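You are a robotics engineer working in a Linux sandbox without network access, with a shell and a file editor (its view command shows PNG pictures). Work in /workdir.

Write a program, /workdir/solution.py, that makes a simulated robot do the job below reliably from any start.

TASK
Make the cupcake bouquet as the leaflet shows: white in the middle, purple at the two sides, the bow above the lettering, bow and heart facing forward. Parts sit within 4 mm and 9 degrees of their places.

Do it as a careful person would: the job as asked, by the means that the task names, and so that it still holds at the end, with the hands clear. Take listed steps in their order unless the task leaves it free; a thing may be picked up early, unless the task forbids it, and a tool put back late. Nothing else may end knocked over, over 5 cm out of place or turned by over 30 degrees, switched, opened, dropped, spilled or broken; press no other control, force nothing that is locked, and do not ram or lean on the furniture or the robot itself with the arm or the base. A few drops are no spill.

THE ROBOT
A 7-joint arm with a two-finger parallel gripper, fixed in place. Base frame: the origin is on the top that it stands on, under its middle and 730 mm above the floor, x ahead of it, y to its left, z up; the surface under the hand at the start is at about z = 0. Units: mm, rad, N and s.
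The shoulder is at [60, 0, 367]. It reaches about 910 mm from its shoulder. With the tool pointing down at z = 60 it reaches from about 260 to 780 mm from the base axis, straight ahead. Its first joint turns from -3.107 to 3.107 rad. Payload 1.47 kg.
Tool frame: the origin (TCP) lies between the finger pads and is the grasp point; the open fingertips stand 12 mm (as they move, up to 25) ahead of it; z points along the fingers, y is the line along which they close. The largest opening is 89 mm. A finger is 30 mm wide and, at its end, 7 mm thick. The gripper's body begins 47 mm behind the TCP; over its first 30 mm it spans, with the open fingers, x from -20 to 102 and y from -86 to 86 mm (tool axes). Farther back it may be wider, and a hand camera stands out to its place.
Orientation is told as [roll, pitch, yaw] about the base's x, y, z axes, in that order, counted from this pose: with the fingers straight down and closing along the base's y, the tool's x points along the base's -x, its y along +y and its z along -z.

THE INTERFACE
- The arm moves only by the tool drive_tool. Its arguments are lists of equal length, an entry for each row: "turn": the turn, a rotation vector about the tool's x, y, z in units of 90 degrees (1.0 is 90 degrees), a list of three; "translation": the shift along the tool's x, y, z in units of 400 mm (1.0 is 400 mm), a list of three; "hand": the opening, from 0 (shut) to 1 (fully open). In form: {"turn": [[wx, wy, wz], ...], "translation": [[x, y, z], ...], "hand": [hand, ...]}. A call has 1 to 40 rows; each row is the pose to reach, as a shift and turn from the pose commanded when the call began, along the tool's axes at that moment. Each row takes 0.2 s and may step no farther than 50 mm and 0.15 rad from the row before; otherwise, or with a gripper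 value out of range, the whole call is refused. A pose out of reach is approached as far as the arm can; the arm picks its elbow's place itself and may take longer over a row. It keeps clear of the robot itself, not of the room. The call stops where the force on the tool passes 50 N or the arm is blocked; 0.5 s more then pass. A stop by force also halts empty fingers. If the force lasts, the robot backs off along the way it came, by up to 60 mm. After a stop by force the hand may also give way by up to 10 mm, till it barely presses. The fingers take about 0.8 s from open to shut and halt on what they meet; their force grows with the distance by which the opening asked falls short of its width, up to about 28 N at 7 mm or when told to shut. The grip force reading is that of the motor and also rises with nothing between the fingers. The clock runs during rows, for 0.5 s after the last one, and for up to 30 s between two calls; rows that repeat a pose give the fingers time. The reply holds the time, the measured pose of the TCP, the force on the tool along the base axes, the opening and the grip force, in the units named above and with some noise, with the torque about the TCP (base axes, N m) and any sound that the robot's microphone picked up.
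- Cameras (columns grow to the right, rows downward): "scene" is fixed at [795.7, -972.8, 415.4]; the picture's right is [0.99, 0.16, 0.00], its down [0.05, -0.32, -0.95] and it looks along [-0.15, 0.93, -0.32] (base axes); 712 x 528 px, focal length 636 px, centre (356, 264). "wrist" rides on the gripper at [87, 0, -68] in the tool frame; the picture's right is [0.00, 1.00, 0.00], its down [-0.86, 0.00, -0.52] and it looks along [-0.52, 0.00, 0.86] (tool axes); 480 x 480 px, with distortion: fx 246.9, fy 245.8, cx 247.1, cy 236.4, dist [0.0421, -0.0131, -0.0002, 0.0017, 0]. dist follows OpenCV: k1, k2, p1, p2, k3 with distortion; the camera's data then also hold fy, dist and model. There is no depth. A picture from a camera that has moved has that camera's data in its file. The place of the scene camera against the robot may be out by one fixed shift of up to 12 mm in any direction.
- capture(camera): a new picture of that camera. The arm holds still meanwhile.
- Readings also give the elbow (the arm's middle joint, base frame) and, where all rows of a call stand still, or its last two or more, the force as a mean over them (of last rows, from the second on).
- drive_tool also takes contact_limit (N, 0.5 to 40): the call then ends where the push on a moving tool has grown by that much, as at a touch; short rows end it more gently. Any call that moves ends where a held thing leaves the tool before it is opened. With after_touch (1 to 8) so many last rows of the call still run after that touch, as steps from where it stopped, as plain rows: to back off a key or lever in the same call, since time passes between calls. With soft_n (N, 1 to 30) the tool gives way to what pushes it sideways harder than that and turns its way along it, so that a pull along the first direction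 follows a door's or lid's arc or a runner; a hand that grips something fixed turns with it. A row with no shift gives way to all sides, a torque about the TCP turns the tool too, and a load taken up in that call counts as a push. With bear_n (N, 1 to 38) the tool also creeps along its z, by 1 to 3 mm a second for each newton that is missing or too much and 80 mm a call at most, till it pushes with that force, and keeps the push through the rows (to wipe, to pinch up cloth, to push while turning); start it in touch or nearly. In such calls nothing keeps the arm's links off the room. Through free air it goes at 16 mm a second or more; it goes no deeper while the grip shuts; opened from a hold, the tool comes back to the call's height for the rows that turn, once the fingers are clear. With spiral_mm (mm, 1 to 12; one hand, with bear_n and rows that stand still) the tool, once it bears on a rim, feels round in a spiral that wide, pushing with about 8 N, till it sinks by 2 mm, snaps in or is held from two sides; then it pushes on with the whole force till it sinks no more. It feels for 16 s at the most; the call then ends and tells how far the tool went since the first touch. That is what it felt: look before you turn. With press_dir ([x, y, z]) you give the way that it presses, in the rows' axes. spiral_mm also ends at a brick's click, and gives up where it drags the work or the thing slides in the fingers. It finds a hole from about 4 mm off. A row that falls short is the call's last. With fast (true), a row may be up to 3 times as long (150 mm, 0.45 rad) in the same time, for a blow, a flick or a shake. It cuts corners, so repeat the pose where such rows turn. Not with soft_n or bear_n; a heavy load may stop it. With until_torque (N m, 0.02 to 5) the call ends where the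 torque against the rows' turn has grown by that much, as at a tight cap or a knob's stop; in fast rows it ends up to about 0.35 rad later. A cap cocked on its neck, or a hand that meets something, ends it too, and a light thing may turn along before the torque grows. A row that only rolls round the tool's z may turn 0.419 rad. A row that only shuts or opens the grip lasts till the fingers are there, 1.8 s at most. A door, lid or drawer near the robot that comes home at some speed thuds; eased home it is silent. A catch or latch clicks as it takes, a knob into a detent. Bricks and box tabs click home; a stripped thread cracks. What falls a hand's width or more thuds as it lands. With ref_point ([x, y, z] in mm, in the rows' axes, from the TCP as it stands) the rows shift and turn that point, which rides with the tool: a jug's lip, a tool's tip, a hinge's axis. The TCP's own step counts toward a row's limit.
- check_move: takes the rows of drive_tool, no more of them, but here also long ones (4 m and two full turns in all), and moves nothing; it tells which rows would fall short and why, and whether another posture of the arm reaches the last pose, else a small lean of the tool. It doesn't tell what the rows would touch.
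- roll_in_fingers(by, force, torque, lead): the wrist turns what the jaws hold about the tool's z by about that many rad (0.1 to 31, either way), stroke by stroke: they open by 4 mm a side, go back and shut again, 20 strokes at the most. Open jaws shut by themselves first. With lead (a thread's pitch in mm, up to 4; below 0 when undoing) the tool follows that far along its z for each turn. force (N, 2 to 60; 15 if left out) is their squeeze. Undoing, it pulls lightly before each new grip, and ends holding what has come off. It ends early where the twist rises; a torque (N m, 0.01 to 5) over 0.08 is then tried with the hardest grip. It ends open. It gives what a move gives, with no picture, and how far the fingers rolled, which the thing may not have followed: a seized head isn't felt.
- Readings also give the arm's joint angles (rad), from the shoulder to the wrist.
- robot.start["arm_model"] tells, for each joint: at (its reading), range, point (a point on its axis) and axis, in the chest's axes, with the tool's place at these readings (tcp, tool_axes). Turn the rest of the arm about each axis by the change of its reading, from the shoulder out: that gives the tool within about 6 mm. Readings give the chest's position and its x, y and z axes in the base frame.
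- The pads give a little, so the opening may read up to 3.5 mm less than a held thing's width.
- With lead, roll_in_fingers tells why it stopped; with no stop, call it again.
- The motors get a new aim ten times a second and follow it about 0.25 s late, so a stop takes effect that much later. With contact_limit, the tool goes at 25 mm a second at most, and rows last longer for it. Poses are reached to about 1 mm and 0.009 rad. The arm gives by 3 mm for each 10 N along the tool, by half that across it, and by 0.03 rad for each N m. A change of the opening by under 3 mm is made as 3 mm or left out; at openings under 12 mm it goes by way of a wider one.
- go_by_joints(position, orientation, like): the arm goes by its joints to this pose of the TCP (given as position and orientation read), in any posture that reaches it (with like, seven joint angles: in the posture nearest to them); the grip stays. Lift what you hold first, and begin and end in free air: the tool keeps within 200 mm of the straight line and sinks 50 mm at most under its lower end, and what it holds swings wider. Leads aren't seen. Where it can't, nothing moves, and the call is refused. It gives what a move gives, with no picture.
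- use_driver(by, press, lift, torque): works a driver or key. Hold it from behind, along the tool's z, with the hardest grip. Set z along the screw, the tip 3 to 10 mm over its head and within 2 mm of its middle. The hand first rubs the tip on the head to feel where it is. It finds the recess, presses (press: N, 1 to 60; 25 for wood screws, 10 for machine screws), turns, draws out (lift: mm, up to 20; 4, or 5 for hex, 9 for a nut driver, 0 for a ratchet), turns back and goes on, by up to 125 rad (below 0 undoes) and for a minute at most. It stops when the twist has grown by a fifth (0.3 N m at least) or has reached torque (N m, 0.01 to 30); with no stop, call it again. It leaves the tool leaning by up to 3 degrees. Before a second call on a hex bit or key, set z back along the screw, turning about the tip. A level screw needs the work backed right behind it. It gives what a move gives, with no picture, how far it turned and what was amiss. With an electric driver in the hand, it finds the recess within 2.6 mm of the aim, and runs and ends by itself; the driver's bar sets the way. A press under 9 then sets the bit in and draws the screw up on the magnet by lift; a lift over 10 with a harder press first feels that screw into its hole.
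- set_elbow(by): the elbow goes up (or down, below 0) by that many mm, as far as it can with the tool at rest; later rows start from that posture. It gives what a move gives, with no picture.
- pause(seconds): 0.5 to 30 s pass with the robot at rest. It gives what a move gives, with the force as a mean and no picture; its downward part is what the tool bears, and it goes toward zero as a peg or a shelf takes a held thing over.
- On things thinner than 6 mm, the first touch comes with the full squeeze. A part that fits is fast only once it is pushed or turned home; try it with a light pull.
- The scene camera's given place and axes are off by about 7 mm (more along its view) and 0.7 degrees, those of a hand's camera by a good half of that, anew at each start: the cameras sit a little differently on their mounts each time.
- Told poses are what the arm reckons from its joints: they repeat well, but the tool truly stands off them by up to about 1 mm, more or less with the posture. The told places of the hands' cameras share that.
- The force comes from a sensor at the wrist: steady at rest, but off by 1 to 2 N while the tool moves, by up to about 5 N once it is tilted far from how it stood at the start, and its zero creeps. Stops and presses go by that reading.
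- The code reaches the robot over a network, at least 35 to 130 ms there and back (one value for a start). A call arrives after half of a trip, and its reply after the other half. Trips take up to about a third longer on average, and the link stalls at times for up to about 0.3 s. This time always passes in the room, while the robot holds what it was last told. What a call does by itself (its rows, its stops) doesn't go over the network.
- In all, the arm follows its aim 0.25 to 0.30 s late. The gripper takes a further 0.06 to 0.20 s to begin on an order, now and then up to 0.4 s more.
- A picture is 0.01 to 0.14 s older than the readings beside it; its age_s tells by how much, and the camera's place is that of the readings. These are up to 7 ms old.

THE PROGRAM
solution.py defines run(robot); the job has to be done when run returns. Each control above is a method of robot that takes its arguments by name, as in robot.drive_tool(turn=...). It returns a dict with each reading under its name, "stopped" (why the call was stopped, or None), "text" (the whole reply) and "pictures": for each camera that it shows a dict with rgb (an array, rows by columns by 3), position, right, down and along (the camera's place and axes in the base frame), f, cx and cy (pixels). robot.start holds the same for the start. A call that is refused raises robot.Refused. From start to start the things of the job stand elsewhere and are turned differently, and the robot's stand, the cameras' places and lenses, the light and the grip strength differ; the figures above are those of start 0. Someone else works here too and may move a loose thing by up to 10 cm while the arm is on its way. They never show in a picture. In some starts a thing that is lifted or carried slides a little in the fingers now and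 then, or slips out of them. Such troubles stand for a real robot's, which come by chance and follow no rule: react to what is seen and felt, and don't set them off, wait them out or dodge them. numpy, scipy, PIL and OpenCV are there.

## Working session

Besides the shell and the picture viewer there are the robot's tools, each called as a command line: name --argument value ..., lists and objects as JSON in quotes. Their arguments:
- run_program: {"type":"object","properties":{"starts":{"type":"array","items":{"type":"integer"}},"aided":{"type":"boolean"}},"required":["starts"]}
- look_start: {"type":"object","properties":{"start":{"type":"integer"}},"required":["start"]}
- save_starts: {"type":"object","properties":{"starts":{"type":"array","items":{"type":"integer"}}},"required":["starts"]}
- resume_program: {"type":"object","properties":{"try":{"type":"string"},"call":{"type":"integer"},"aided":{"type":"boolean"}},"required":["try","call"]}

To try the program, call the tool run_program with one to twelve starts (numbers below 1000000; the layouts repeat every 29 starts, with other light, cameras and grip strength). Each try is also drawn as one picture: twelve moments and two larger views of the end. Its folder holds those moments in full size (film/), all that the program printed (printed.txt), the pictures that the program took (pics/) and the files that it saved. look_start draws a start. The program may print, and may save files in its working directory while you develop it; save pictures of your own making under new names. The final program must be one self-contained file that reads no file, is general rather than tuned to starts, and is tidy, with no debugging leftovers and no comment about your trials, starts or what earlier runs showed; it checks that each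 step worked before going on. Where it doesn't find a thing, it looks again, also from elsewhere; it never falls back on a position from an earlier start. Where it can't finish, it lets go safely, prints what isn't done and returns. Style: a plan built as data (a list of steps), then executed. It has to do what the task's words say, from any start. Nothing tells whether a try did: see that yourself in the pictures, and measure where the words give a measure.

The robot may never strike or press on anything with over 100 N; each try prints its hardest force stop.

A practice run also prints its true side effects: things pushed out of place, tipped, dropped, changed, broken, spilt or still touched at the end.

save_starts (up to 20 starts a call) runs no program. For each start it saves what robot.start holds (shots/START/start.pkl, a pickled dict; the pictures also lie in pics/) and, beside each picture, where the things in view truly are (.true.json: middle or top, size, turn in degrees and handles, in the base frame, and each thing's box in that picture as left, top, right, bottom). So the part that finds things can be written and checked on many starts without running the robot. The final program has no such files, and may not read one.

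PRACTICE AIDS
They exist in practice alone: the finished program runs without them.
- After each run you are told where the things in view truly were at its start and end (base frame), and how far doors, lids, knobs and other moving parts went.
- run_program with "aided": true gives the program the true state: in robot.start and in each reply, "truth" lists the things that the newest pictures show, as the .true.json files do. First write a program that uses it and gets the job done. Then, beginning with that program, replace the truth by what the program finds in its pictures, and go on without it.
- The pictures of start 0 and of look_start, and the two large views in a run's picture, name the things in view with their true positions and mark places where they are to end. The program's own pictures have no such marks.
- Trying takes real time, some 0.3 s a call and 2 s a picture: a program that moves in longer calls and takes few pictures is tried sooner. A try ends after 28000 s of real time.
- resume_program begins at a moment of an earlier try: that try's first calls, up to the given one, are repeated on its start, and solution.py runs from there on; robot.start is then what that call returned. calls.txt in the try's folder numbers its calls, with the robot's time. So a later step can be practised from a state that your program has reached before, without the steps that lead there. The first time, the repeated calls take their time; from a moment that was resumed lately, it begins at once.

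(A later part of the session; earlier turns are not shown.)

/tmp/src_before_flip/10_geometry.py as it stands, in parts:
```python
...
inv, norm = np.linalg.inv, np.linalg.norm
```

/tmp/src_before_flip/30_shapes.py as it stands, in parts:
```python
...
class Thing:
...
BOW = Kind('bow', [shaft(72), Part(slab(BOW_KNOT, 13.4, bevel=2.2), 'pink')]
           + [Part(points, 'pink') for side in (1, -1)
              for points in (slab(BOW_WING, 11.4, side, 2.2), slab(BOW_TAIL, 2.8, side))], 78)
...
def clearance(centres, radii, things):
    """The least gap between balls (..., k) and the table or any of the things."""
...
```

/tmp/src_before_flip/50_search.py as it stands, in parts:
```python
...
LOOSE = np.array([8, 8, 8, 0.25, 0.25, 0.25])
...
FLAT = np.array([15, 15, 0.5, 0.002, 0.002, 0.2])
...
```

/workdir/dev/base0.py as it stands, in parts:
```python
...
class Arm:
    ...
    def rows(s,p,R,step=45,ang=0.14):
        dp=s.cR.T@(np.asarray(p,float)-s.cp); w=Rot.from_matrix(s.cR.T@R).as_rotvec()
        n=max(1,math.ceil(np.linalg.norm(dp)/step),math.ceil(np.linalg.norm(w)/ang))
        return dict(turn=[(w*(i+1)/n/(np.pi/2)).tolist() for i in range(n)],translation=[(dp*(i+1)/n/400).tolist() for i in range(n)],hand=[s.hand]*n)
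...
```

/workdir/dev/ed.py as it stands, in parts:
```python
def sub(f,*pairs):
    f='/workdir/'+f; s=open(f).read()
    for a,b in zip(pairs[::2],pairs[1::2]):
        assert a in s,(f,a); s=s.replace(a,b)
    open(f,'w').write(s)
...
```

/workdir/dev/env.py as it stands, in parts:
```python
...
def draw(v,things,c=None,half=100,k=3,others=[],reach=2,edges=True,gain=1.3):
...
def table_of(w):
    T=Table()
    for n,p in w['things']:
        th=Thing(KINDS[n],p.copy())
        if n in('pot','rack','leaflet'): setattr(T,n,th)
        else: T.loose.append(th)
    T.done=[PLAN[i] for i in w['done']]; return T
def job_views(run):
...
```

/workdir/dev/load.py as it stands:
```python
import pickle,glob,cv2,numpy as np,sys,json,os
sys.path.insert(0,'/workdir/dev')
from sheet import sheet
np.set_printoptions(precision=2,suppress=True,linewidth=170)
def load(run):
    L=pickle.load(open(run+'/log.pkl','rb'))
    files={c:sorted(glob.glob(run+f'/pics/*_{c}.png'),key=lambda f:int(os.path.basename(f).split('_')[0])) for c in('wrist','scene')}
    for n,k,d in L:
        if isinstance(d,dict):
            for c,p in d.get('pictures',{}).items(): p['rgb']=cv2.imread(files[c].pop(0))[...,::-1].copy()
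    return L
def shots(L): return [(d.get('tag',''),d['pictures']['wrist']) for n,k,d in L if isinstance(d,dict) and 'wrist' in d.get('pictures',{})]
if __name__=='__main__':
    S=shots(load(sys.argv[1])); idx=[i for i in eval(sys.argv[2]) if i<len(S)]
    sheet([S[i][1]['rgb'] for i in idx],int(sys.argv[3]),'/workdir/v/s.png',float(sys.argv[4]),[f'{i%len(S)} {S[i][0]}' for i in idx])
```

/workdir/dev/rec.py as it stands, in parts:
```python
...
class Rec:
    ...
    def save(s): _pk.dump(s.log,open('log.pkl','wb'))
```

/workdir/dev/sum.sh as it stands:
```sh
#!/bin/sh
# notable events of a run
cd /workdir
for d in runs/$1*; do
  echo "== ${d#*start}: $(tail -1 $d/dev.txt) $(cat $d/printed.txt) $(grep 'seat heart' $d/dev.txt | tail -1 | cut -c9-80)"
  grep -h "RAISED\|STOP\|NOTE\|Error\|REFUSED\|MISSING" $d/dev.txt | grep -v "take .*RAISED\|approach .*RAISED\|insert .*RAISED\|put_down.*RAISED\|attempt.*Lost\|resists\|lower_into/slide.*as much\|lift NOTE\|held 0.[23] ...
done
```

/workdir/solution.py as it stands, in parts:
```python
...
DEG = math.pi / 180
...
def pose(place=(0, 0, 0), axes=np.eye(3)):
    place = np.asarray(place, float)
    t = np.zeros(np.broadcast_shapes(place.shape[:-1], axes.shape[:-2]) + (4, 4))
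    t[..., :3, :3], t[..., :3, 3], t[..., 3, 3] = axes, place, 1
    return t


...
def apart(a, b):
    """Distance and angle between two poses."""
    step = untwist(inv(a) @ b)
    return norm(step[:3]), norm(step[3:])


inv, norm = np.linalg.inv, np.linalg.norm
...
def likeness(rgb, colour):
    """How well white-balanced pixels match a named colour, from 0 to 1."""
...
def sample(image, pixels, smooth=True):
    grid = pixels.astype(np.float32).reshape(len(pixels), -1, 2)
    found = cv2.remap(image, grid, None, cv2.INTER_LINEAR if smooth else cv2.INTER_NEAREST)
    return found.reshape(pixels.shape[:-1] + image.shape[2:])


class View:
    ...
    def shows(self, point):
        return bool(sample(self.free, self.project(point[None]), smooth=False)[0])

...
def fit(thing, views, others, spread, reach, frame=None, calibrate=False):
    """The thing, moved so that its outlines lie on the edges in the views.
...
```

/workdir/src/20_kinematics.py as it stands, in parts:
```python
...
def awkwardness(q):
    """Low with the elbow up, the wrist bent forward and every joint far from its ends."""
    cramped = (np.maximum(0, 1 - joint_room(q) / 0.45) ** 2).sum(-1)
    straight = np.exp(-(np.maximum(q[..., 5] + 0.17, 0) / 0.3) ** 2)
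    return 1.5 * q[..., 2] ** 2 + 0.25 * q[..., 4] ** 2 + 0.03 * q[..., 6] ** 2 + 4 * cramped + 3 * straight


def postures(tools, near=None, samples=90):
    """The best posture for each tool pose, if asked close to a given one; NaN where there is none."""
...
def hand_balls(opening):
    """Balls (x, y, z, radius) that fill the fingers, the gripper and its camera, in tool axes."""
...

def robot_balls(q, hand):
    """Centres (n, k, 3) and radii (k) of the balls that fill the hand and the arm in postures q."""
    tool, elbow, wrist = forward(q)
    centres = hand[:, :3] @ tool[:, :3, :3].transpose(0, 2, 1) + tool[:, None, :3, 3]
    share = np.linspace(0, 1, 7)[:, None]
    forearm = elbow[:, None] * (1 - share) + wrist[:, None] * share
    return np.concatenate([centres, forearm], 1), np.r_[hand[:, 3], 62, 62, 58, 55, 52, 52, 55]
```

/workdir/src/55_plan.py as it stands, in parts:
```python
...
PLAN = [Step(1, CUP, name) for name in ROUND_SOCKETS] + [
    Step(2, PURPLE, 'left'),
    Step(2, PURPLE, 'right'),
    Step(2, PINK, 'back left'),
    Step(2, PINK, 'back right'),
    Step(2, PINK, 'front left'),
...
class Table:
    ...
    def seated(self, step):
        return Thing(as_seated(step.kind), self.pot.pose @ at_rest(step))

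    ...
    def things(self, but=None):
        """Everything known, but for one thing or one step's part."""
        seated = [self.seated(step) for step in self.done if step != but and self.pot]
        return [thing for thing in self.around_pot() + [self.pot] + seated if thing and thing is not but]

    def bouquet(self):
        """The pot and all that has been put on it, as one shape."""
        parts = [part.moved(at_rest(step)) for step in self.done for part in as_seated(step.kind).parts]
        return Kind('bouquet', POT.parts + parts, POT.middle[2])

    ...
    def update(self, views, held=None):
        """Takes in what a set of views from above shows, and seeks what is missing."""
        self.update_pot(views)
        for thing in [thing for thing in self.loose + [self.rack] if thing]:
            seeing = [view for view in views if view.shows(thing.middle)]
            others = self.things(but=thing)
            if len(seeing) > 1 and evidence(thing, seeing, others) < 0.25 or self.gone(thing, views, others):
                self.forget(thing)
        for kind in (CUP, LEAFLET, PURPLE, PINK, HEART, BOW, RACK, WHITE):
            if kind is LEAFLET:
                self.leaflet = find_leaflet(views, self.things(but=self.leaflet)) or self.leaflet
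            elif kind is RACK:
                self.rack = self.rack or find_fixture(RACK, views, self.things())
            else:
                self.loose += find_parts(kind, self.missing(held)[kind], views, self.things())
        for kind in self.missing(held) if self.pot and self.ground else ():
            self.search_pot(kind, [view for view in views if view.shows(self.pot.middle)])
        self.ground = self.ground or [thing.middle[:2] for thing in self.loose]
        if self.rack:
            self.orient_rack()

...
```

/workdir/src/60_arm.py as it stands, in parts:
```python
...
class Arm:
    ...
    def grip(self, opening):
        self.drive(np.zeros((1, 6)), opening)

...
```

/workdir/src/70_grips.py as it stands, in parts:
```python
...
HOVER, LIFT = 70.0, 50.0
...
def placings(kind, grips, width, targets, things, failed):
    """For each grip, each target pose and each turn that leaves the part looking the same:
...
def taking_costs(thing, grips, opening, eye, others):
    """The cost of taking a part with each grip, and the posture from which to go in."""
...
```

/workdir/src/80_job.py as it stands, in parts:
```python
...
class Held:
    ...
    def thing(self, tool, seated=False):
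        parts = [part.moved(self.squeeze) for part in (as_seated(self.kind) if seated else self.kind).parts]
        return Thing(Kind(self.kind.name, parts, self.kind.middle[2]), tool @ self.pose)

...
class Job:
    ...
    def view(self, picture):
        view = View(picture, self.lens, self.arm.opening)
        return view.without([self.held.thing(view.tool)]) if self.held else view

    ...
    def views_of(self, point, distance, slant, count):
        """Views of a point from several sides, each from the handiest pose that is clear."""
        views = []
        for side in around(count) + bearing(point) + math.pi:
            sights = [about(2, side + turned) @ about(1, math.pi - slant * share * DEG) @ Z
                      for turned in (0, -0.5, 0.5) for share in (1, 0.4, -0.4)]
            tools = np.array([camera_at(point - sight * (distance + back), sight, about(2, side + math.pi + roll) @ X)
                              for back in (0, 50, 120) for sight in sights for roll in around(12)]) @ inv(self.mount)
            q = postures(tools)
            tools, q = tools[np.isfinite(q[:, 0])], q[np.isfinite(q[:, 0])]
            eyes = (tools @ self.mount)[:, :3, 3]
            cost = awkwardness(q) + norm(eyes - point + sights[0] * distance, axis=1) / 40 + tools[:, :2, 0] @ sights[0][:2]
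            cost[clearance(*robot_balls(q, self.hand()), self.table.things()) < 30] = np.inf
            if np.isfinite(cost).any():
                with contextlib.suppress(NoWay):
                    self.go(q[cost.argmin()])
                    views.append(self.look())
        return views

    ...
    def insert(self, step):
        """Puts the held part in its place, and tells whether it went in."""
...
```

```bash
cd /workdir; dev/sum.sh 055 170 | grep -v "close_on/grip stopped\|views_of/go" | head -90; grep -h "seat heart\|seat bow" runs/055_*/dev.txt | awk 'NR%4==3||NR%4==0' | cut -c1-110
```

```text
== 145: real 904 cpu 83 calls 487 pics 150  heart back 3 score 0.71 tilt 1.4 1.4 [-3.33 -0.27 -0.07] 
292 STOP fetch/take/withdraw/slide stopped in row 1: the held thing left the tool
346 STOP fetch/set_aside/put_down/let_down/slide stopped in row 35: TOUCH
412 STOP insert/slide stopped in row 2: TOUCH
421 STOP insert/slide stopped in row 2: TOUCH
437 STOP insert/slide stopped in row 3: TOUCH
c441 p135 attempt [heart@back] RAISED Trouble('the heart did not go in')
== 149: real 836 cpu 89 calls 482 pics 143  heart back 3 score 0.74 tilt 1.2 1.2 [-0.39 -2.03  0.04] 
   held 0.51 43.6 1.5 [ 3.46 -0.39  3.17] [ 0.05 -5.85 -0.03] NOTE
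== 151: real 803 cpu 71 calls 467 pics 142  heart back 3 score 0.65 tilt 0.4 0.4 [ 0.18 -0.27  0.51] 
c39 p17 sight [<stem cup [576.4 279.8  28.8] t0.0> [V V]] RAISED Lost('the stem cup is not where it was')
== 152: real 801 cpu 82 calls 429 pics 133  heart back 3 score 0.69 tilt 0.8 0.9 [ 1.38 -0.22 -0.42] 
233 STOP insert/hover_over/go_to_work/go/travel/<genexpr>/swing the held thing left the tool
== 156: real 947 cpu 109 calls 512 pics 156  heart back 3 score 0.69 tilt 0.3 0.4 [ 0.1  -0.11  0.31] 
c63 p24 sight [<stem cup [395.2 229.2  28.2] t0.1> [V V]] RAISED Lost('the stem cup is not where it was')
c242 p83 attempt [purple cupcake@left] RAISED Trouble('the purple cupcake has shifted')
268 STOP insert/lower_into/slide stopped in row 10: the held thing left the tool
483 REFUSED insert/hover_over/go_to_work/go/travel/<genexpr>/swing it found no way there; nothing moved [536. 238. 249.] [ 1.14  0.34 -0.31  2.27  1.49 -0.5  -0.04]
== 159: real 920 cpu 102 calls 481 pics 145  heart back 3 score 0.64 tilt 3.2 3.2 [-2.34  0.25  0.4 ] 
   held 0.88 48.7 17.6 [ 3.76  0.05 -3.59] [ 0.02 -1.59 -0.03] NOTE
398 STOP fetch/take/withdraw/slide stopped in row 5: the held thing left the tool
c399 p124 measure_held [] RAISED Lost('the heart is not where it was')
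452 REFUSED insert/hover_over/go_to_work/go/travel/<genexpr>/swing it found no way there; nothing moved [494. 270. 220.] [ 0.78  0.38  0.19  2.23  1.6  -0.64 -0.09]
== 166: real 833 cpu 79 calls 480 pics 143  heart back 3 score 0.71 tilt 0.4 0.4 [0.03 0.08 0.01] 
== 167: real 1007 cpu 117 calls 572 pics 172  heart back 3 score 0.53 tilt 0.3 0.3 [-0.26 -0.19  0.36] 
43 STOP fetch/take/withdraw/slide stopped in row 5: the held thing left the tool
   held 0.06 40.5 0.1 [ 7.64 -0.01  5.06] [ 0.   -0.45 -0.  ] NOTE
c44 p18 measure_held [] RAISED Lost('the stem cup is not where it was')
   held 0.86 48.8 17.6 [ 3.98 -0.05 -4.81] [-0.01 -2.81  0.02] NOTE
140 REFUSED insert/hover_over/go_to_work/go/travel/<genexpr>/swing it found no way there; nothing moved [236. -47. 186.] [-0.57 -0.37 -0.04  2.86  0.31  1.14  2.68]
299 REFUSED insert/hover_over/go_to_work/go/travel/<genexpr>/swing it found no way there; nothing moved [ 440. -150.  164.] [-0.27  0.08  0.16  2.64  1.46 -0.14 -1.33]
302 REFUSED insert/hover_over/go_to_work/go/travel/<genexpr>/swing it found no way there; nothing moved [370.  21. 205.] [ 0.45  0.01  0.25  2.68  2.07 -0.65 -2.07]
   held 0.56 44.4 1.5 [ 1.49  0.36 -6.49] [ 0.06 -9.06  0.04] NOTE
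   held 0.55 44.4 1.9 [-3.55  0.34  5.92] [ 0.04 -0.9   0.03] NOTE
410 STOP fetch/take/withdraw/slide stopped in row 1: the held thing left the tool
   held 0.16 42.9 0.0 [ 9.41 -0.06  5.38] [ -0.   -52.78   0.13] NOTE
c412 p122 measure_held [] RAISED Lost('the white cupcake is not where it was')
MISSING ['white cupcake']
501 REFUSED insert/hover_over/go_to_work/go/travel/<genexpr>/swing it found no way there; nothing moved [661. 226. 473.] [-0.05  0.1   0.23  1.98 -1.32 -0.18  0.78]
504 REFUSED insert/hover_over/go_to_work/go/travel/<genexpr>/swing it found no way there; nothing moved [481. 221. 427.] [-0.21 -0.23  0.29  2.24 -2.01 -0.61  1.4 ]
512 STOP insert/slide stopped in row 3: TOUCH
521 STOP insert/slide stopped in row 2: TOUCH
== 171: real 942 cpu 117 calls 515 pics 159  heart back 3 score 0.72 tilt 0.4 0.4 [ 0.19 -0.06  0.63] 
MISSING ['pink cupcake']
c111 p43 sight [<stem cup [465.1 317.7  28.5] t0.0> [V V]] RAISED Lost('the stem cup is not where it was')
   held 0.48 44.0 2.0 [-0.8  -0.44 -6.82] [ -0.   -22.4    0.18] NOTE
303 STOP insert/put_down/let_down/slide stopped in row 34: TOUCH
c305 p102 attempt [pink cupcake@back left] RAISED Trouble('the pink cupcake needs another grip')
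   held 0.59 44.4 1.7 [-4.83 -0.45  4.26] [ 0.    2.29 -0.03] NOTE
387 REFUSED insert/hover_over/go_to_work/go/travel/<genexpr>/swing it found no way there; nothing moved [405. 177. 244.] [ 0.93 -0.19 -0.12  2.65  1.96 -0.29 -1.94]
389 REFUSED insert/hover_over/go_to_work/go/travel/<genexpr>/swing it found no way there; nothing moved [508. 188. 465.] [ 0.79 -0.33 -0.07  2.29  1.96 -0.39 -2.  ]
== 180: real 872 cpu 93 calls 473 pics 142  heart back 3 score 0.70 tilt 0.3 0.4 [-0.22  0.06 -0.01] 
c420 p127 locate_seat [bow@front [V]] RAISED Lost('the pot is not where it was')
c436 p131 attempt [bow@front] RAISED Trouble('the bow needs another grip')
   seat heart back 3 score 0.71 tilt 1.4 1.4 [-3.33 -0.27 -0.07] 
   seat bow front 3 score 0.63 tilt 1.9 1.9 [-0.01 -0.72  0.66] 
   seat heart back 3 score 0.74 tilt 1.2 1.2 [-0.39 -2.03  0.04] 
   seat bow front 3 score 0.55 tilt 0.5 0.5 [-0.37 -0.38  0.06] 
   seat heart back 3 score 0.65 tilt 0.4 0.4 [ 0.18 -0.27  0.51] 
   seat bow front 3 score 0.62 tilt 1.1 1.1 [-0.19 -1.13  0.18] 
   seat heart back 3 score 0.69 tilt 0.8 0.9 [ 1.38 -0.22 -0.42] 
   seat bow front 3 score 0.64 tilt 0.8 0.8 [-0.49 -1.08  0.22] 
   seat heart back 3 score 0.69 tilt 0.3 0.4 [ 0.1  -0.11  0.31] 
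   seat bow front 3 score 0.65 tilt 0.2 0.3 [ 0.14 -0.44  0.26] 
   seat heart back 3 score 0.64 tilt 3.2 3.2 [-2.34  0.25  0.4 ] 
   seat bow front 3 score 0.67 tilt 0.1 0.1 [-0.02 -0.7   0.09] 
   seat heart back 3 score 0.71 tilt 0.4 0.4 [0.03 0.08 0.01] 
   seat bow front 3 score 0.65 tilt 0.7 0.8 [ 0.19 -1.31  0.39] 
   seat heart back 3 score 0.53 tilt 0.3 0.3 [-0.26 -0.19  0.36] 
   seat bow front 3 score 0.71 tilt 1.0 1.1 [-0.17 -0.99 -0.14] 
   seat heart back 3 score 0.72 tilt 0.4 0.4 [ 0.19 -0.06  0.63] 
   seat bow front 3 score 0.66 tilt 0.8 0.8 [ 0.32 -0.2   0.46] 
   seat heart back 3 score 0.70 tilt 0.3 0.4 [-0.22  0.06 -0.01] 
   seat bow front 3 score 0.68 tilt 0.2 0.2 [ 0.12 -0.3   0.29] 
```

```bash
cd /workdir && grep -n "" runs/055_start180/dev.txt | sed -n '/c40[0-9] /,$p' | cut -c1-190 | head -50; echo; grep -n "" runs/055_start145/dev.txt | sed -n '/c40[0-9] /,$p' | cut -c1-170 | head -48
```

```text
325:c401 p124 sight [<bow [755.2 150.3  86. ] t0.0> [V]] -> 0.88 (0.1s)
326:c401 p124 approach [<bow [755.2 150.3  86. ] t0.0> <functools._lru_cache_wrapper object at 0x7fddf41314e0>] -> [[16.00 [0 14 [0 180] 78 90 [[0 12] [0 6]] [17 0]] T[13.4  0.  91.4] 30 [-0
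327:c404 p125 sight [<bow [755.2 150.3  86. ] t0.0> [V V]] -> 0.90 (0.1s)
328:   held 0.00 14.0 27.3 [0. 0. 0.] [ 0.  0. -0.] 
329:c410 p126 measure_held [] -> V (0.0s)
330:c410 p126 take [<bow [755.2 150.3  86. ] t0.0> <functools._lru_cache_wrapper object at 0x7fddf41314e0>] -> None (0.5s)
331:   held 0.00 14.0 27.8 [0. 0. 0.] [-0. -0.  0.] 
332:c420 p127 measure_held [] -> V (0.0s)
333:   pot 0.18 [ 0.  0. -0.  0.  0. -0.]
334:c420 p127 locate_seat [bow@front [V]] RAISED Lost('the pot is not where it was')
335:c420 p127 insert [bow@front] RAISED Lost('the pot is not where it was')
336:c420 p127 attempt [bow@front] RAISED Lost('the pot is not where it was')
337:c430 p130 inspect_pot [] -> [V V V] (0.8s)
338:   held 0.00 14.0 27.8 [0. 0. 0.] [-0. -0.  0.] 
339:c433 p131 measure_held [] -> V (0.0s)
340:c436 p131 put_down [None] -> None (0.1s)
341:c436 p131 insert [bow@front] RAISED Trouble('the bow needs another grip')
342:c436 p131 attempt [bow@front] RAISED Trouble('the bow needs another grip')
343:   grip cost 29.5 w 55 open 71 lean -30 [ 0.51  0.84 -0.18  1.42 -0.53  0.76  1.56]
344:c442 p132 sight [<bow [754.4 149.   86. ] t0.0> [V]] -> 0.93 (0.1s)
345:c442 p132 approach [<bow [754.4 149.   86. ] t0.0> <functools._lru_cache_wrapper object at 0x7fddf41314e0>] -> [[29.51 [3 55 [90 270] 78 135 [[0 10] [0 4] [-11 4] [11 4]] [58 47]] T[-0. 
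346:c445 p133 sight [<bow [755.  149.4  86. ] t0.0> [V V]] -> 0.85 (0.2s)
347:   held 0.00 55.6 21.8 [0. 0. 0.] [ 0. -0. -0.] 
348:c451 p134 measure_held [] -> V (0.0s)
349:c451 p134 take [<bow [755.  149.4  86. ] t0.0> <functools._lru_cache_wrapper object at 0x7fddf41314e0>] -> None (0.6s)
350:   held 0.00 55.6 21.4 [0. 0. 0.] [-0.  0. -0.] 
351:c453 p135 measure_held [] -> V (0.0s)
352:   pot 0.3 [-0.09 -0.23 -0.03  0.   -0.    0.01]
353:c453 p135 locate_seat [bow@front [V]] -> T[405.7 -75.2  75.2] (0.1s)
354:   held 0.00 55.6 21.5 [0. 0. 0.] [-0.  0. -0.] 
355:c455 p136 measure_held [] -> V (0.0s)
356:   pot 0.3 [-0.05 -0.16 -0.03  0.   -0.   -0.01]
357:c455 p136 locate_seat [bow@front [V V]] -> T[405.8 -75.3  75.3] (0.1s)
358:   held 0.00 55.6 21.7 [0. 0. 0.] [ 0.  0. -0.] 
359:c458 p137 measure_held [] -> V (0.0s)
360:459 STOP execute/attempt/insert/lower_into/resists/slide stopped in row 4: the force on the tool changed by as much as was asked; the commanded pose now lies on the row's line, as far al
361:   tug 0.08471270897016758 True
362:c462 p137 insert [bow@front] -> True (0.3s)
363:   seat bow front 1 score 0.85 tilt 0.9 1.0 [ 0.71 -1.42  1.13] 
364:c463 p138 check_seat [bow@front [V]] -> None (0.0s)
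365:c463 p138 attempt [bow@front] -> None (1.2s)
366:c471 p141 inspect_pot [] -> [V V V] (0.8s)
367:   seat purple cupcake left 3 score 0.52 tilt 4.2 4.3 [-1.02 -0.25 -0.71] 
368:c471 p141 check_seat [purple cupcake@left [V V V]] -> None (0.1s)
369:   seat purple cupcake right 3 score 0.48 tilt 4.9 4.9 [-1.02  0.44 -1.4 ] 
370:c471 p141 check_seat [purple cupcake@right [V V V]] -> None (0.1s)
371:   seat pink cupcake back left 3 score 0.54 tilt 7.1 7.1 [ 0.3  -0.25 -0.88] 
372:c471 p141 check_seat [pink cupcake@back left [V V V]] -> None (0.1s)
373:   seat pink cupcake back right 3 score 0.56 tilt 6.0 6.0 [-0.08 -0.92 -1.2 ] 
374:c471 p141 check_seat [pink cupcake@back right [V V V]] -> None (0.1s)

320:c400 p123 sight [<heart [226.3 276.2 128. ] t0.1> [V V]] -> 0.79 (0.2s)
321:   held 0.00 12.0 28.3 [0. 0. 0.] [ 0.  0. -0.] 
322:c406 p124 measure_held [] -> V (0.0s)
323:c406 p124 take [<heart [226.3 276.2 128. ] t0.1> <functools._lru_cache_wrapper object at 0x7f71e1d31a60>] -> None (0.5s)
324:   held 0.00 12.0 28.0 [0. 0. 0.] [ 0. -0.  0.] 
325:c409 p125 measure_held [] -> V (0.0s)
326:   pot 0.31 [-0.35  0.05  0.02  0.01 -0.    0.44]
327:c409 p125 locate_seat [heart@back [V]] -> T[579.7  17.8  74.9] (0.1s)
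328:   held 0.00 12.0 27.8 [0. 0. 0.] [-0. -0.  0.] 
329:c411 p126 measure_held [] -> V (0.0s)
330:   pot 0.26 [-0.17  0.05  0.03  0.01 -0.01  0.44]
331:c411 p126 locate_seat [heart@back [V V]] -> T[579.8  17.7  74.9] (0.1s)
332:412 STOP execute/attempt/insert/slide stopped in row 2: the force on the tool changed by as much as was asked; the commanded pose now lies on the row's line, as far a
333:413 STOP execute/attempt/insert/lower_into/slide stopped in row 15: the force on the tool changed by as much as was asked; the commanded pose now lies on the row's li
334:   held 0.00 12.0 27.9 [0. 0. 0.] [-0.  0. -0.] 
335:c414 p127 measure_held [] -> V (0.0s)
336:416 STOP execute/attempt/insert/lower_into/slide stopped in row 5: the force on the tool changed by as much as was asked; the commanded pose now lies on the row's lin
337:   held 0.00 12.0 28.1 [0. 0. 0.] [-0.  0. -0.] 
338:c417 p128 measure_held [] -> V (0.0s)
339:   held 0.00 12.0 28.5 [0. 0. 0.] [ 0.  0. -0.] 
340:c420 p129 measure_held [] -> V (0.0s)
341:   pot 0.28 [-0.17 -0.03  0.02  0.01 -0.01  0.42]
342:c420 p129 locate_seat [heart@back [V V]] -> T[579.8  17.6  74.9] (0.1s)
343:421 STOP execute/attempt/insert/slide stopped in row 2: the force on the tool changed by as much as was asked; the commanded pose now lies on the row's line, as far a
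344:422 STOP execute/attempt/insert/lower_into/slide stopped in row 6: the force on the tool changed by as much as was asked; the commanded pose now lies on the row's lin
345:   held 0.00 12.0 27.7 [0. 0. 0.] [-0. -0.  0.] 
346:c423 p130 measure_held [] -> V (0.0s)
347:425 STOP execute/attempt/insert/lower_into/slide stopped in row 8: the force on the tool changed by as much as was asked; the commanded pose now lies on the row's lin
348:   held 0.00 12.0 28.0 [0. 0. 0.] [-0.  0.  0.] 
349:c426 p131 measure_held [] -> V (0.0s)
350:   held 0.00 12.0 28.0 [0. 0. 0.] [0. 0. 0.] 
351:c429 p132 measure_held [] -> V (0.0s)
352:   pot 0.26 [-0.14  0.01 -0.01  0.   -0.01  0.41]
353:c429 p132 locate_seat [heart@back [V V]] -> T[579.9  17.6  74.9] (0.1s)
354:431 STOP execute/attempt/insert/lower_into/slide stopped in row 11: the force on the tool changed by as much as was asked; the commanded pose now lies on the row's li
355:   held 0.00 12.0 28.4 [0. 0. 0.] [ 0.  0. -0.] 
356:c432 p133 measure_held [] -> V (0.0s)
357:434 STOP execute/attempt/insert/lower_into/slide stopped in row 5: the force on the tool changed by as much as was asked; the commanded pose now lies on the row's lin
358:   held 0.00 12.0 27.3 [0. 0. 0.] [ 0.  0. -0.] 
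359:c435 p134 measure_held [] -> V (0.0s)
360:437 STOP execute/attempt/insert/slide stopped in row 3: the force on the tool changed by as much as was asked; the commanded pose now lies on the row's line, as far a
361:c438 p134 insert [heart@back] -> False (0.7s)
362:   gauge [0.78 0.87] [ -1.92 -12.27]
363:c441 p135 gauge_pick [] -> None (0.1s)
364:c441 p135 attempt [heart@back] RAISED Trouble('the heart did not go in')
365:   held 0.00 12.0 27.9 [0. 0. 0.] [ 0. -0. -0.] 
366:c444 p136 measure_held [] -> V (0.0s)
367:   pot 0.35 [ 0.28  0.19  0.06 -0.   -0.    0.15]
```

```bash
cd /workdir && cat > dev/f3.py <<'E'
from env import *
np.set_printoptions(precision=2,suppress=True,linewidth=200)
g=job_views('runs/055_start180')
for i in (420,430):
    v=g(i); T=table_of(v.world); grip=inv(v.world['held'][1]); tg=T.seated(PLAN[15]).pose
    ends,c,h=placings(BOW,grip[None],14,[tg],T.things(),[]); print(c,h)
    tools=ends@grip; q=postures(tools); print(q, awkwardness(q))
    hand=np.r_[hand_balls(23),hand_balls(9)]; print(clearance(*robot_balls(np.nan_to_num(q),hand),T.things()), clearance(*robot_balls(np.nan_to_num(h[0]),hand),T.things()))
v=g(420); T=table_of(v.world)
from PIL import Image
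Image.fromarray(draw(v,[Thing(T.bouquet(),T.pot.pose)],half=240,k=1.6,edges=False)).save('v/f3.png')
E
python3 dev/f3.py
```

```text
[[9.19  inf]] [[[-1.45  0.28  0.09  3.04 -1.73 -0.9  -1.03]
  [ 1.57 -0.05 -1.    2.66 -0.84  1.32 -2.75]]]
[[-1.    0.61 -0.13  2.89 -1.4  -1.07 -1.23]
 [ 0.45  0.22 -0.02  2.57 -0.97  1.14 -2.68]] [4.44 0.58]
[15.13 15.13] [ 9.23 45.  ]
[[9.19  inf]] [[[-1.45  0.28  0.09  3.04 -1.73 -0.9  -1.03]
  [ 1.57 -0.05 -1.    2.66 -0.84  1.32 -2.75]]]
[[-1.    0.61 -0.13  2.89 -1.4  -1.07 -1.23]
 [ 0.45  0.22 -0.02  2.57 -0.97  1.14 -2.68]] [4.44 0.58]
[15.13 15.13] [ 9.23 45.  ]
```

View /workdir/v/f3.png

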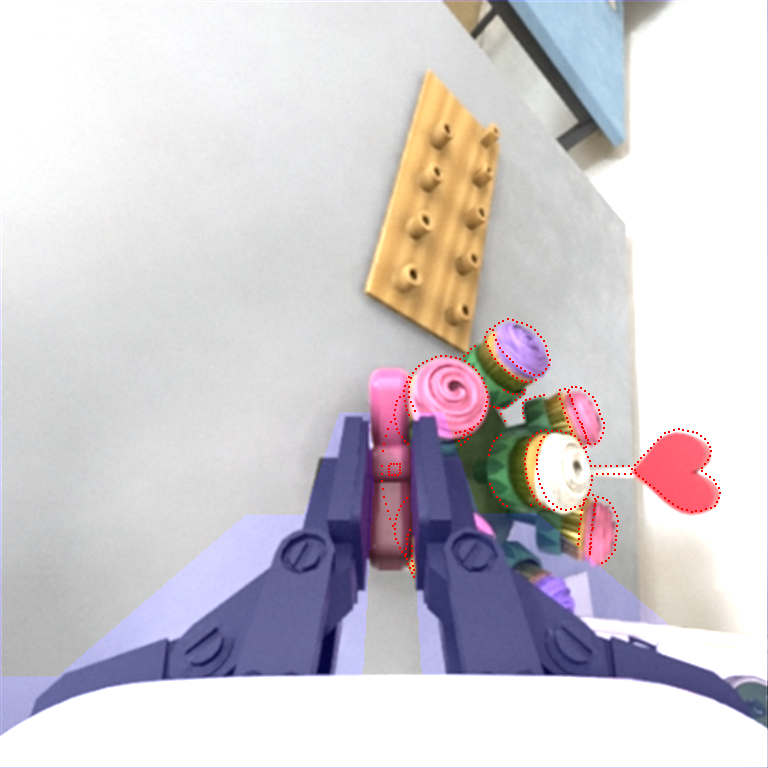

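```bash
cd /workdir && cat dev/build.sh && dev/build.sh final && awk '{l=length($0); if(l>120)a++; if(l>130)b++; if(l>m)m=l} END{print a,b,m}' solution.py; python3 -m pyflakes solution.py 2>&1 | head; grep -n "print(\|_LOG\|open(\|truth" solution.py; awk 'length($0)>120 {print FILENAME": "FNR": "$0}' src/*.py | grep -v "_LOG" | cut -c5-
```

```text
#!/bin/sh
cd /workdir
if [ "$1" = final ]; then cat src/*.py | grep -v 'file=_LOG' > solution.py; else cat src/*.py dev/wrap.py > solution.py; fi
python3 -m py_compile solution.py && rm -rf __pycache__; wc -l solution.py
1892 solution.py
13  129
python3.13: No module named pyflakes
1891:        print(f'Stopped because {trouble}. Not done: {", ".join(left) or "the last check"}.')
30_shapes.py: 111: HEART_LOBE = [(0, 92.6), (22.3, 115), (24.7, 122.6), (22.2, 129.6), (17.5, 133.1), (12.2, 134.6), (6.5, 132.4), (0, 127)]
50_search.py: 8: DRAWINGS = [(-132, 187, 1), (5, 192, 0.7), (138, 190, 0.6), (-134, 48, 0.35), (3, 57, 1), (138, 72, 1)]  # x, y, darkness
50_search.py: 158:                           options=dict(initial_simplex=np.r_[np.eye(3) * 25, np.zeros((1, 3))] - 6, xatol=1, fatol=0.01))
55_plan.py: 20: NUDGES = [(0, 0), (3.3, 0), (-3.3, 0), (6.6, 0), (-6.6, 0), (0, 2), (0, -2)]  # aims in turn: along the pads, across them
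55_plan.py: 141:             seeing = sorted((view for view in views if view.shows(thing.middle)), key=lambda view: norm(view.eye - thing.middle))
55_plan.py: 142:             thing.pose = fit(thing, seeing[:5], self.things(but=thing), FLAT if thing is self.rack else LOOSE / 3, 4).pose
60_arm.py: 111:         reply = self.robot.drive_tool(turn=(rows[:, 3:] / (math.pi / 2)).tolist(), translation=(rows[:, :3] / 400).tolist(),
70_grips.py: 132:     costs[clearance(hand[:, :3] @ tools[:, :3, :3].transpose(0, 2, 1) + tools[:, None, :3, 3], hand[:, 3], [thing]) < 1] = np.inf
80_job.py: 39:     """A loose part as close views show it, with its score. One that stands nearly upright is taken to stand quite so."""
80_job.py: 99:         head, stick, wood = (likeness(sample(view.rgb, pixels), c) for c in (self.kind.parts[1].colour, 'white', 'wood'))
80_job.py: 152:             cost = awkwardness(q) + norm(eyes - point + sights[0] * distance, axis=1) / 40 + tools[:, :2, 0] @ sights[0][:2]
80_job.py: 171:         agreeing = [view for view in views if view.shows(table.pot.middle) and table.pot_stands_at(table.pot.pose, [view])]
80_job.py: 289:             if np.isfinite(taking_costs(thing, grip.tool[None], grip.opening, self.mount[:3, 3], table.things(but=thing))[0][0]):
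```

```bash
cd /workdir && sed -n 150,160p src/50_search.py; python3 - <<'E'
import sys; sys.path.insert(0,'dev')
from ed import *
sub('src/20_kinematics.py','''def robot_balls(q, hand):''','''def hand_at(tools, hand):
    """Centres (n, k, 3) and radii (k) of the balls that fill the hand at these tool poses."""
    return hand[:, :3] @ tools[:, :3, :3].transpose(0, 2, 1) + tools[:, None, :3, 3], hand[:, 3]


def robot_balls(q, hand):''','''    """Centres (n, k, 3) and radii (k) of the balls that fill the hand and the arm in postures q."""''','''    """The same for the hand and the forearm in postures q."""''',
'''    centres = hand[:, :3] @ tool[:, :3, :3].transpose(0, 2, 1) + tool[:, None, :3, 3]
''','''    centres, radii = hand_at(tool, hand)
''','np.r_[hand[:, 3], 62, 62','np.r_[radii, 62, 62')
sub('src/70_grips.py','clearance(hand[:, :3] @ tools[:, :3, :3].transpose(0, 2, 1) + tools[:, None, :3, 3], hand[:, 3], ','clearance(*hand_at(tools, hand), ')
sub('src/30_shapes.py','(17.5, 133.1), (12.2, 134.6)','(17.5, 133.1),\n              (12.2, 134.6)')
sub('src/50_search.py','(138, 190, 0.6), (-134, 48, 0.35), (3, 57, 1), (138, 72, 1)]  # x, y, darkness','(138, 190, 0.6),  # x, y, darkness\n            (-134, 48, 0.35), (3, 57, 1), (138, 72, 1)]',
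'np.zeros((1, 3))] - 6, xatol=1, fatol=0.01))','np.zeros((1, 3))] - 6,\n                                       xatol=1, fatol=0.01))')
sub('src/55_plan.py','# aims in turn: along the pads, across them','# along the pads, across them',
'''            seeing = sorted((view for view in views if view.shows(thing.middle)), key=lambda view: norm(view.eye - thing.middle))
            thing.pose = fit(thing, seeing[:5], self.things(but=thing), FLAT if thing is self.rack else LOOSE / 3, 4).pose
''','''            seeing = [view for view in views if view.shows(thing.middle)]
            nearest = sorted(seeing, key=lambda view: norm(view.eye - thing.middle))[:5]
            thing.pose = fit(thing, nearest, self.things(but=thing), FLAT if thing is self.rack else LOOSE / 3, 4).pose
''')
sub('src/60_arm.py','''.tolist(), translation=(rows[:, :3] / 400).tolist(),
''','''.tolist(),
                                      translation=(rows[:, :3] / 400).tolist(),
''')
sub('src/80_job.py','"""A loose part as close views show it, with its score. One that stands nearly upright is taken to stand quite so."""','"""A loose part as close views show it, with its score. Nearly upright is taken for quite upright."""',
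'''        head, stick, wood = (likeness(sample(view.rgb, pixels), c) for c in (self.kind.parts[1].colour, 'white', 'wood'))
''','''        colours = sample(view.rgb, pixels)
        head, stick, wood = (likeness(colours, name) for name in (self.kind.parts[1].colour, 'white', 'wood'))
''','''            eyes = (tools @ self.mount)[:, :3, 3]
            cost = awkwardness(q) + norm(eyes - point + sights[0] * distance, axis=1) / 40 + tools[:, :2, 0] @ sights[0][:2]
''','''            astray = norm((tools @ self.mount)[:, :3, 3] - point + sights[0] * distance, axis=1)
            cost = awkwardness(q) + astray / 40 + tools[:, :2, 0] @ sights[0][:2]
''','''        agreeing = [view for view in views if view.shows(table.pot.middle) and table''','''        agreeing = [view for view in views
                    if view.shows(table.pot.middle) and table''',
'''            if np.isfinite(taking_costs(thing, grip.tool[None], grip.opening, self.mount[:3, 3], table.things(but=thing))[0][0]):
                distance, angle = apart(self.arm.tool, thing.pose @ grip.tool @ pose(-HOVER * Z))
                if distance < 20 and angle < 12 * DEG:
                    return grip, views
''','''            (cost,), _ = taking_costs(thing, grip.tool[None], grip.opening, self.mount[:3, 3], table.things(but=thing))
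            distance, angle = apart(self.arm.tool, thing.pose @ grip.tool @ pose(-HOVER * Z))
            if cost < np.inf and distance < 20 and angle < 12 * DEG:
                return grip, views
''')
E
dev/build.sh final; awk 'length($0)>120 {print FNR": "$0}' solution.py; python3 - <<'E'
import ast,re
s=open('/workdir/solution.py').read(); t=ast.parse(s)
names=[n.name for n in ast.walk(t) if isinstance(n,(ast.FunctionDef,ast.ClassDef))]+[x.id for n in t.body if isinstance(n,ast.Assign) for tt in n.targets for x in ast.walk(tt) if isinstance(x,ast.Name)]+[a.asname or a.name for n in t.body if isinstance(n,(ast.Import,ast.ImportFrom)) for a in n.names]
print('unused',[n for n in names if len(re.findall(r'\b'+n+r'\b',s))<2])
E
```

```text
def find_leaflet(views, known):
    def placed(at, x):
        return at @ pose((x[0], x[1], 0), about(2, x[2] / 200))

    best = None, 0.65
    for at in candidates(LEAFLET, views, known, 6):
        result = minimize(lambda x: leaflet_misfit(placed(at, x), views), np.zeros(3), method='Nelder-Mead',
                          options=dict(initial_simplex=np.r_[np.eye(3) * 25, np.zeros((1, 3))] - 6, xatol=1, fatol=0.01))
        if result.fun < best[1]:
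            best = Thing(LEAFLET, placed(at, result.x)), result.fun
1904 solution.py
unused ['run', 'Y']
```

```bash
cd /workdir && dev/build.sh && cat dev/sum.sh
```

```text
1972 solution.py
#!/bin/sh
# notable events of a run
cd /workdir
for d in runs/$1*; do
  echo "== ${d#*start}: $(tail -1 $d/dev.txt) $(cat $d/printed.txt) $(grep 'seat heart' $d/dev.txt | tail -1 | cut -c9-80)"
  grep -h "RAISED\|STOP\|NOTE\|Error\|REFUSED\|MISSING" $d/dev.txt | grep -v "take .*RAISED\|approach .*RAISED\|insert .*RAISED\|put_down.*RAISED\|attempt.*Lost\|resists\|lower_into/slide.*as much\|lift NOTE\|held 0.[23]\|on pot NOTE.* 0\.0\|on pot NOTE.*e-0" | sed -e 's/execute.attempt.//; s/the force on the tool changed by as much.*/TOUCH/; s/; the commanded pose.*//; s/.*MISSING/MISSING/' | cut -c1-${2:-130}
done
```

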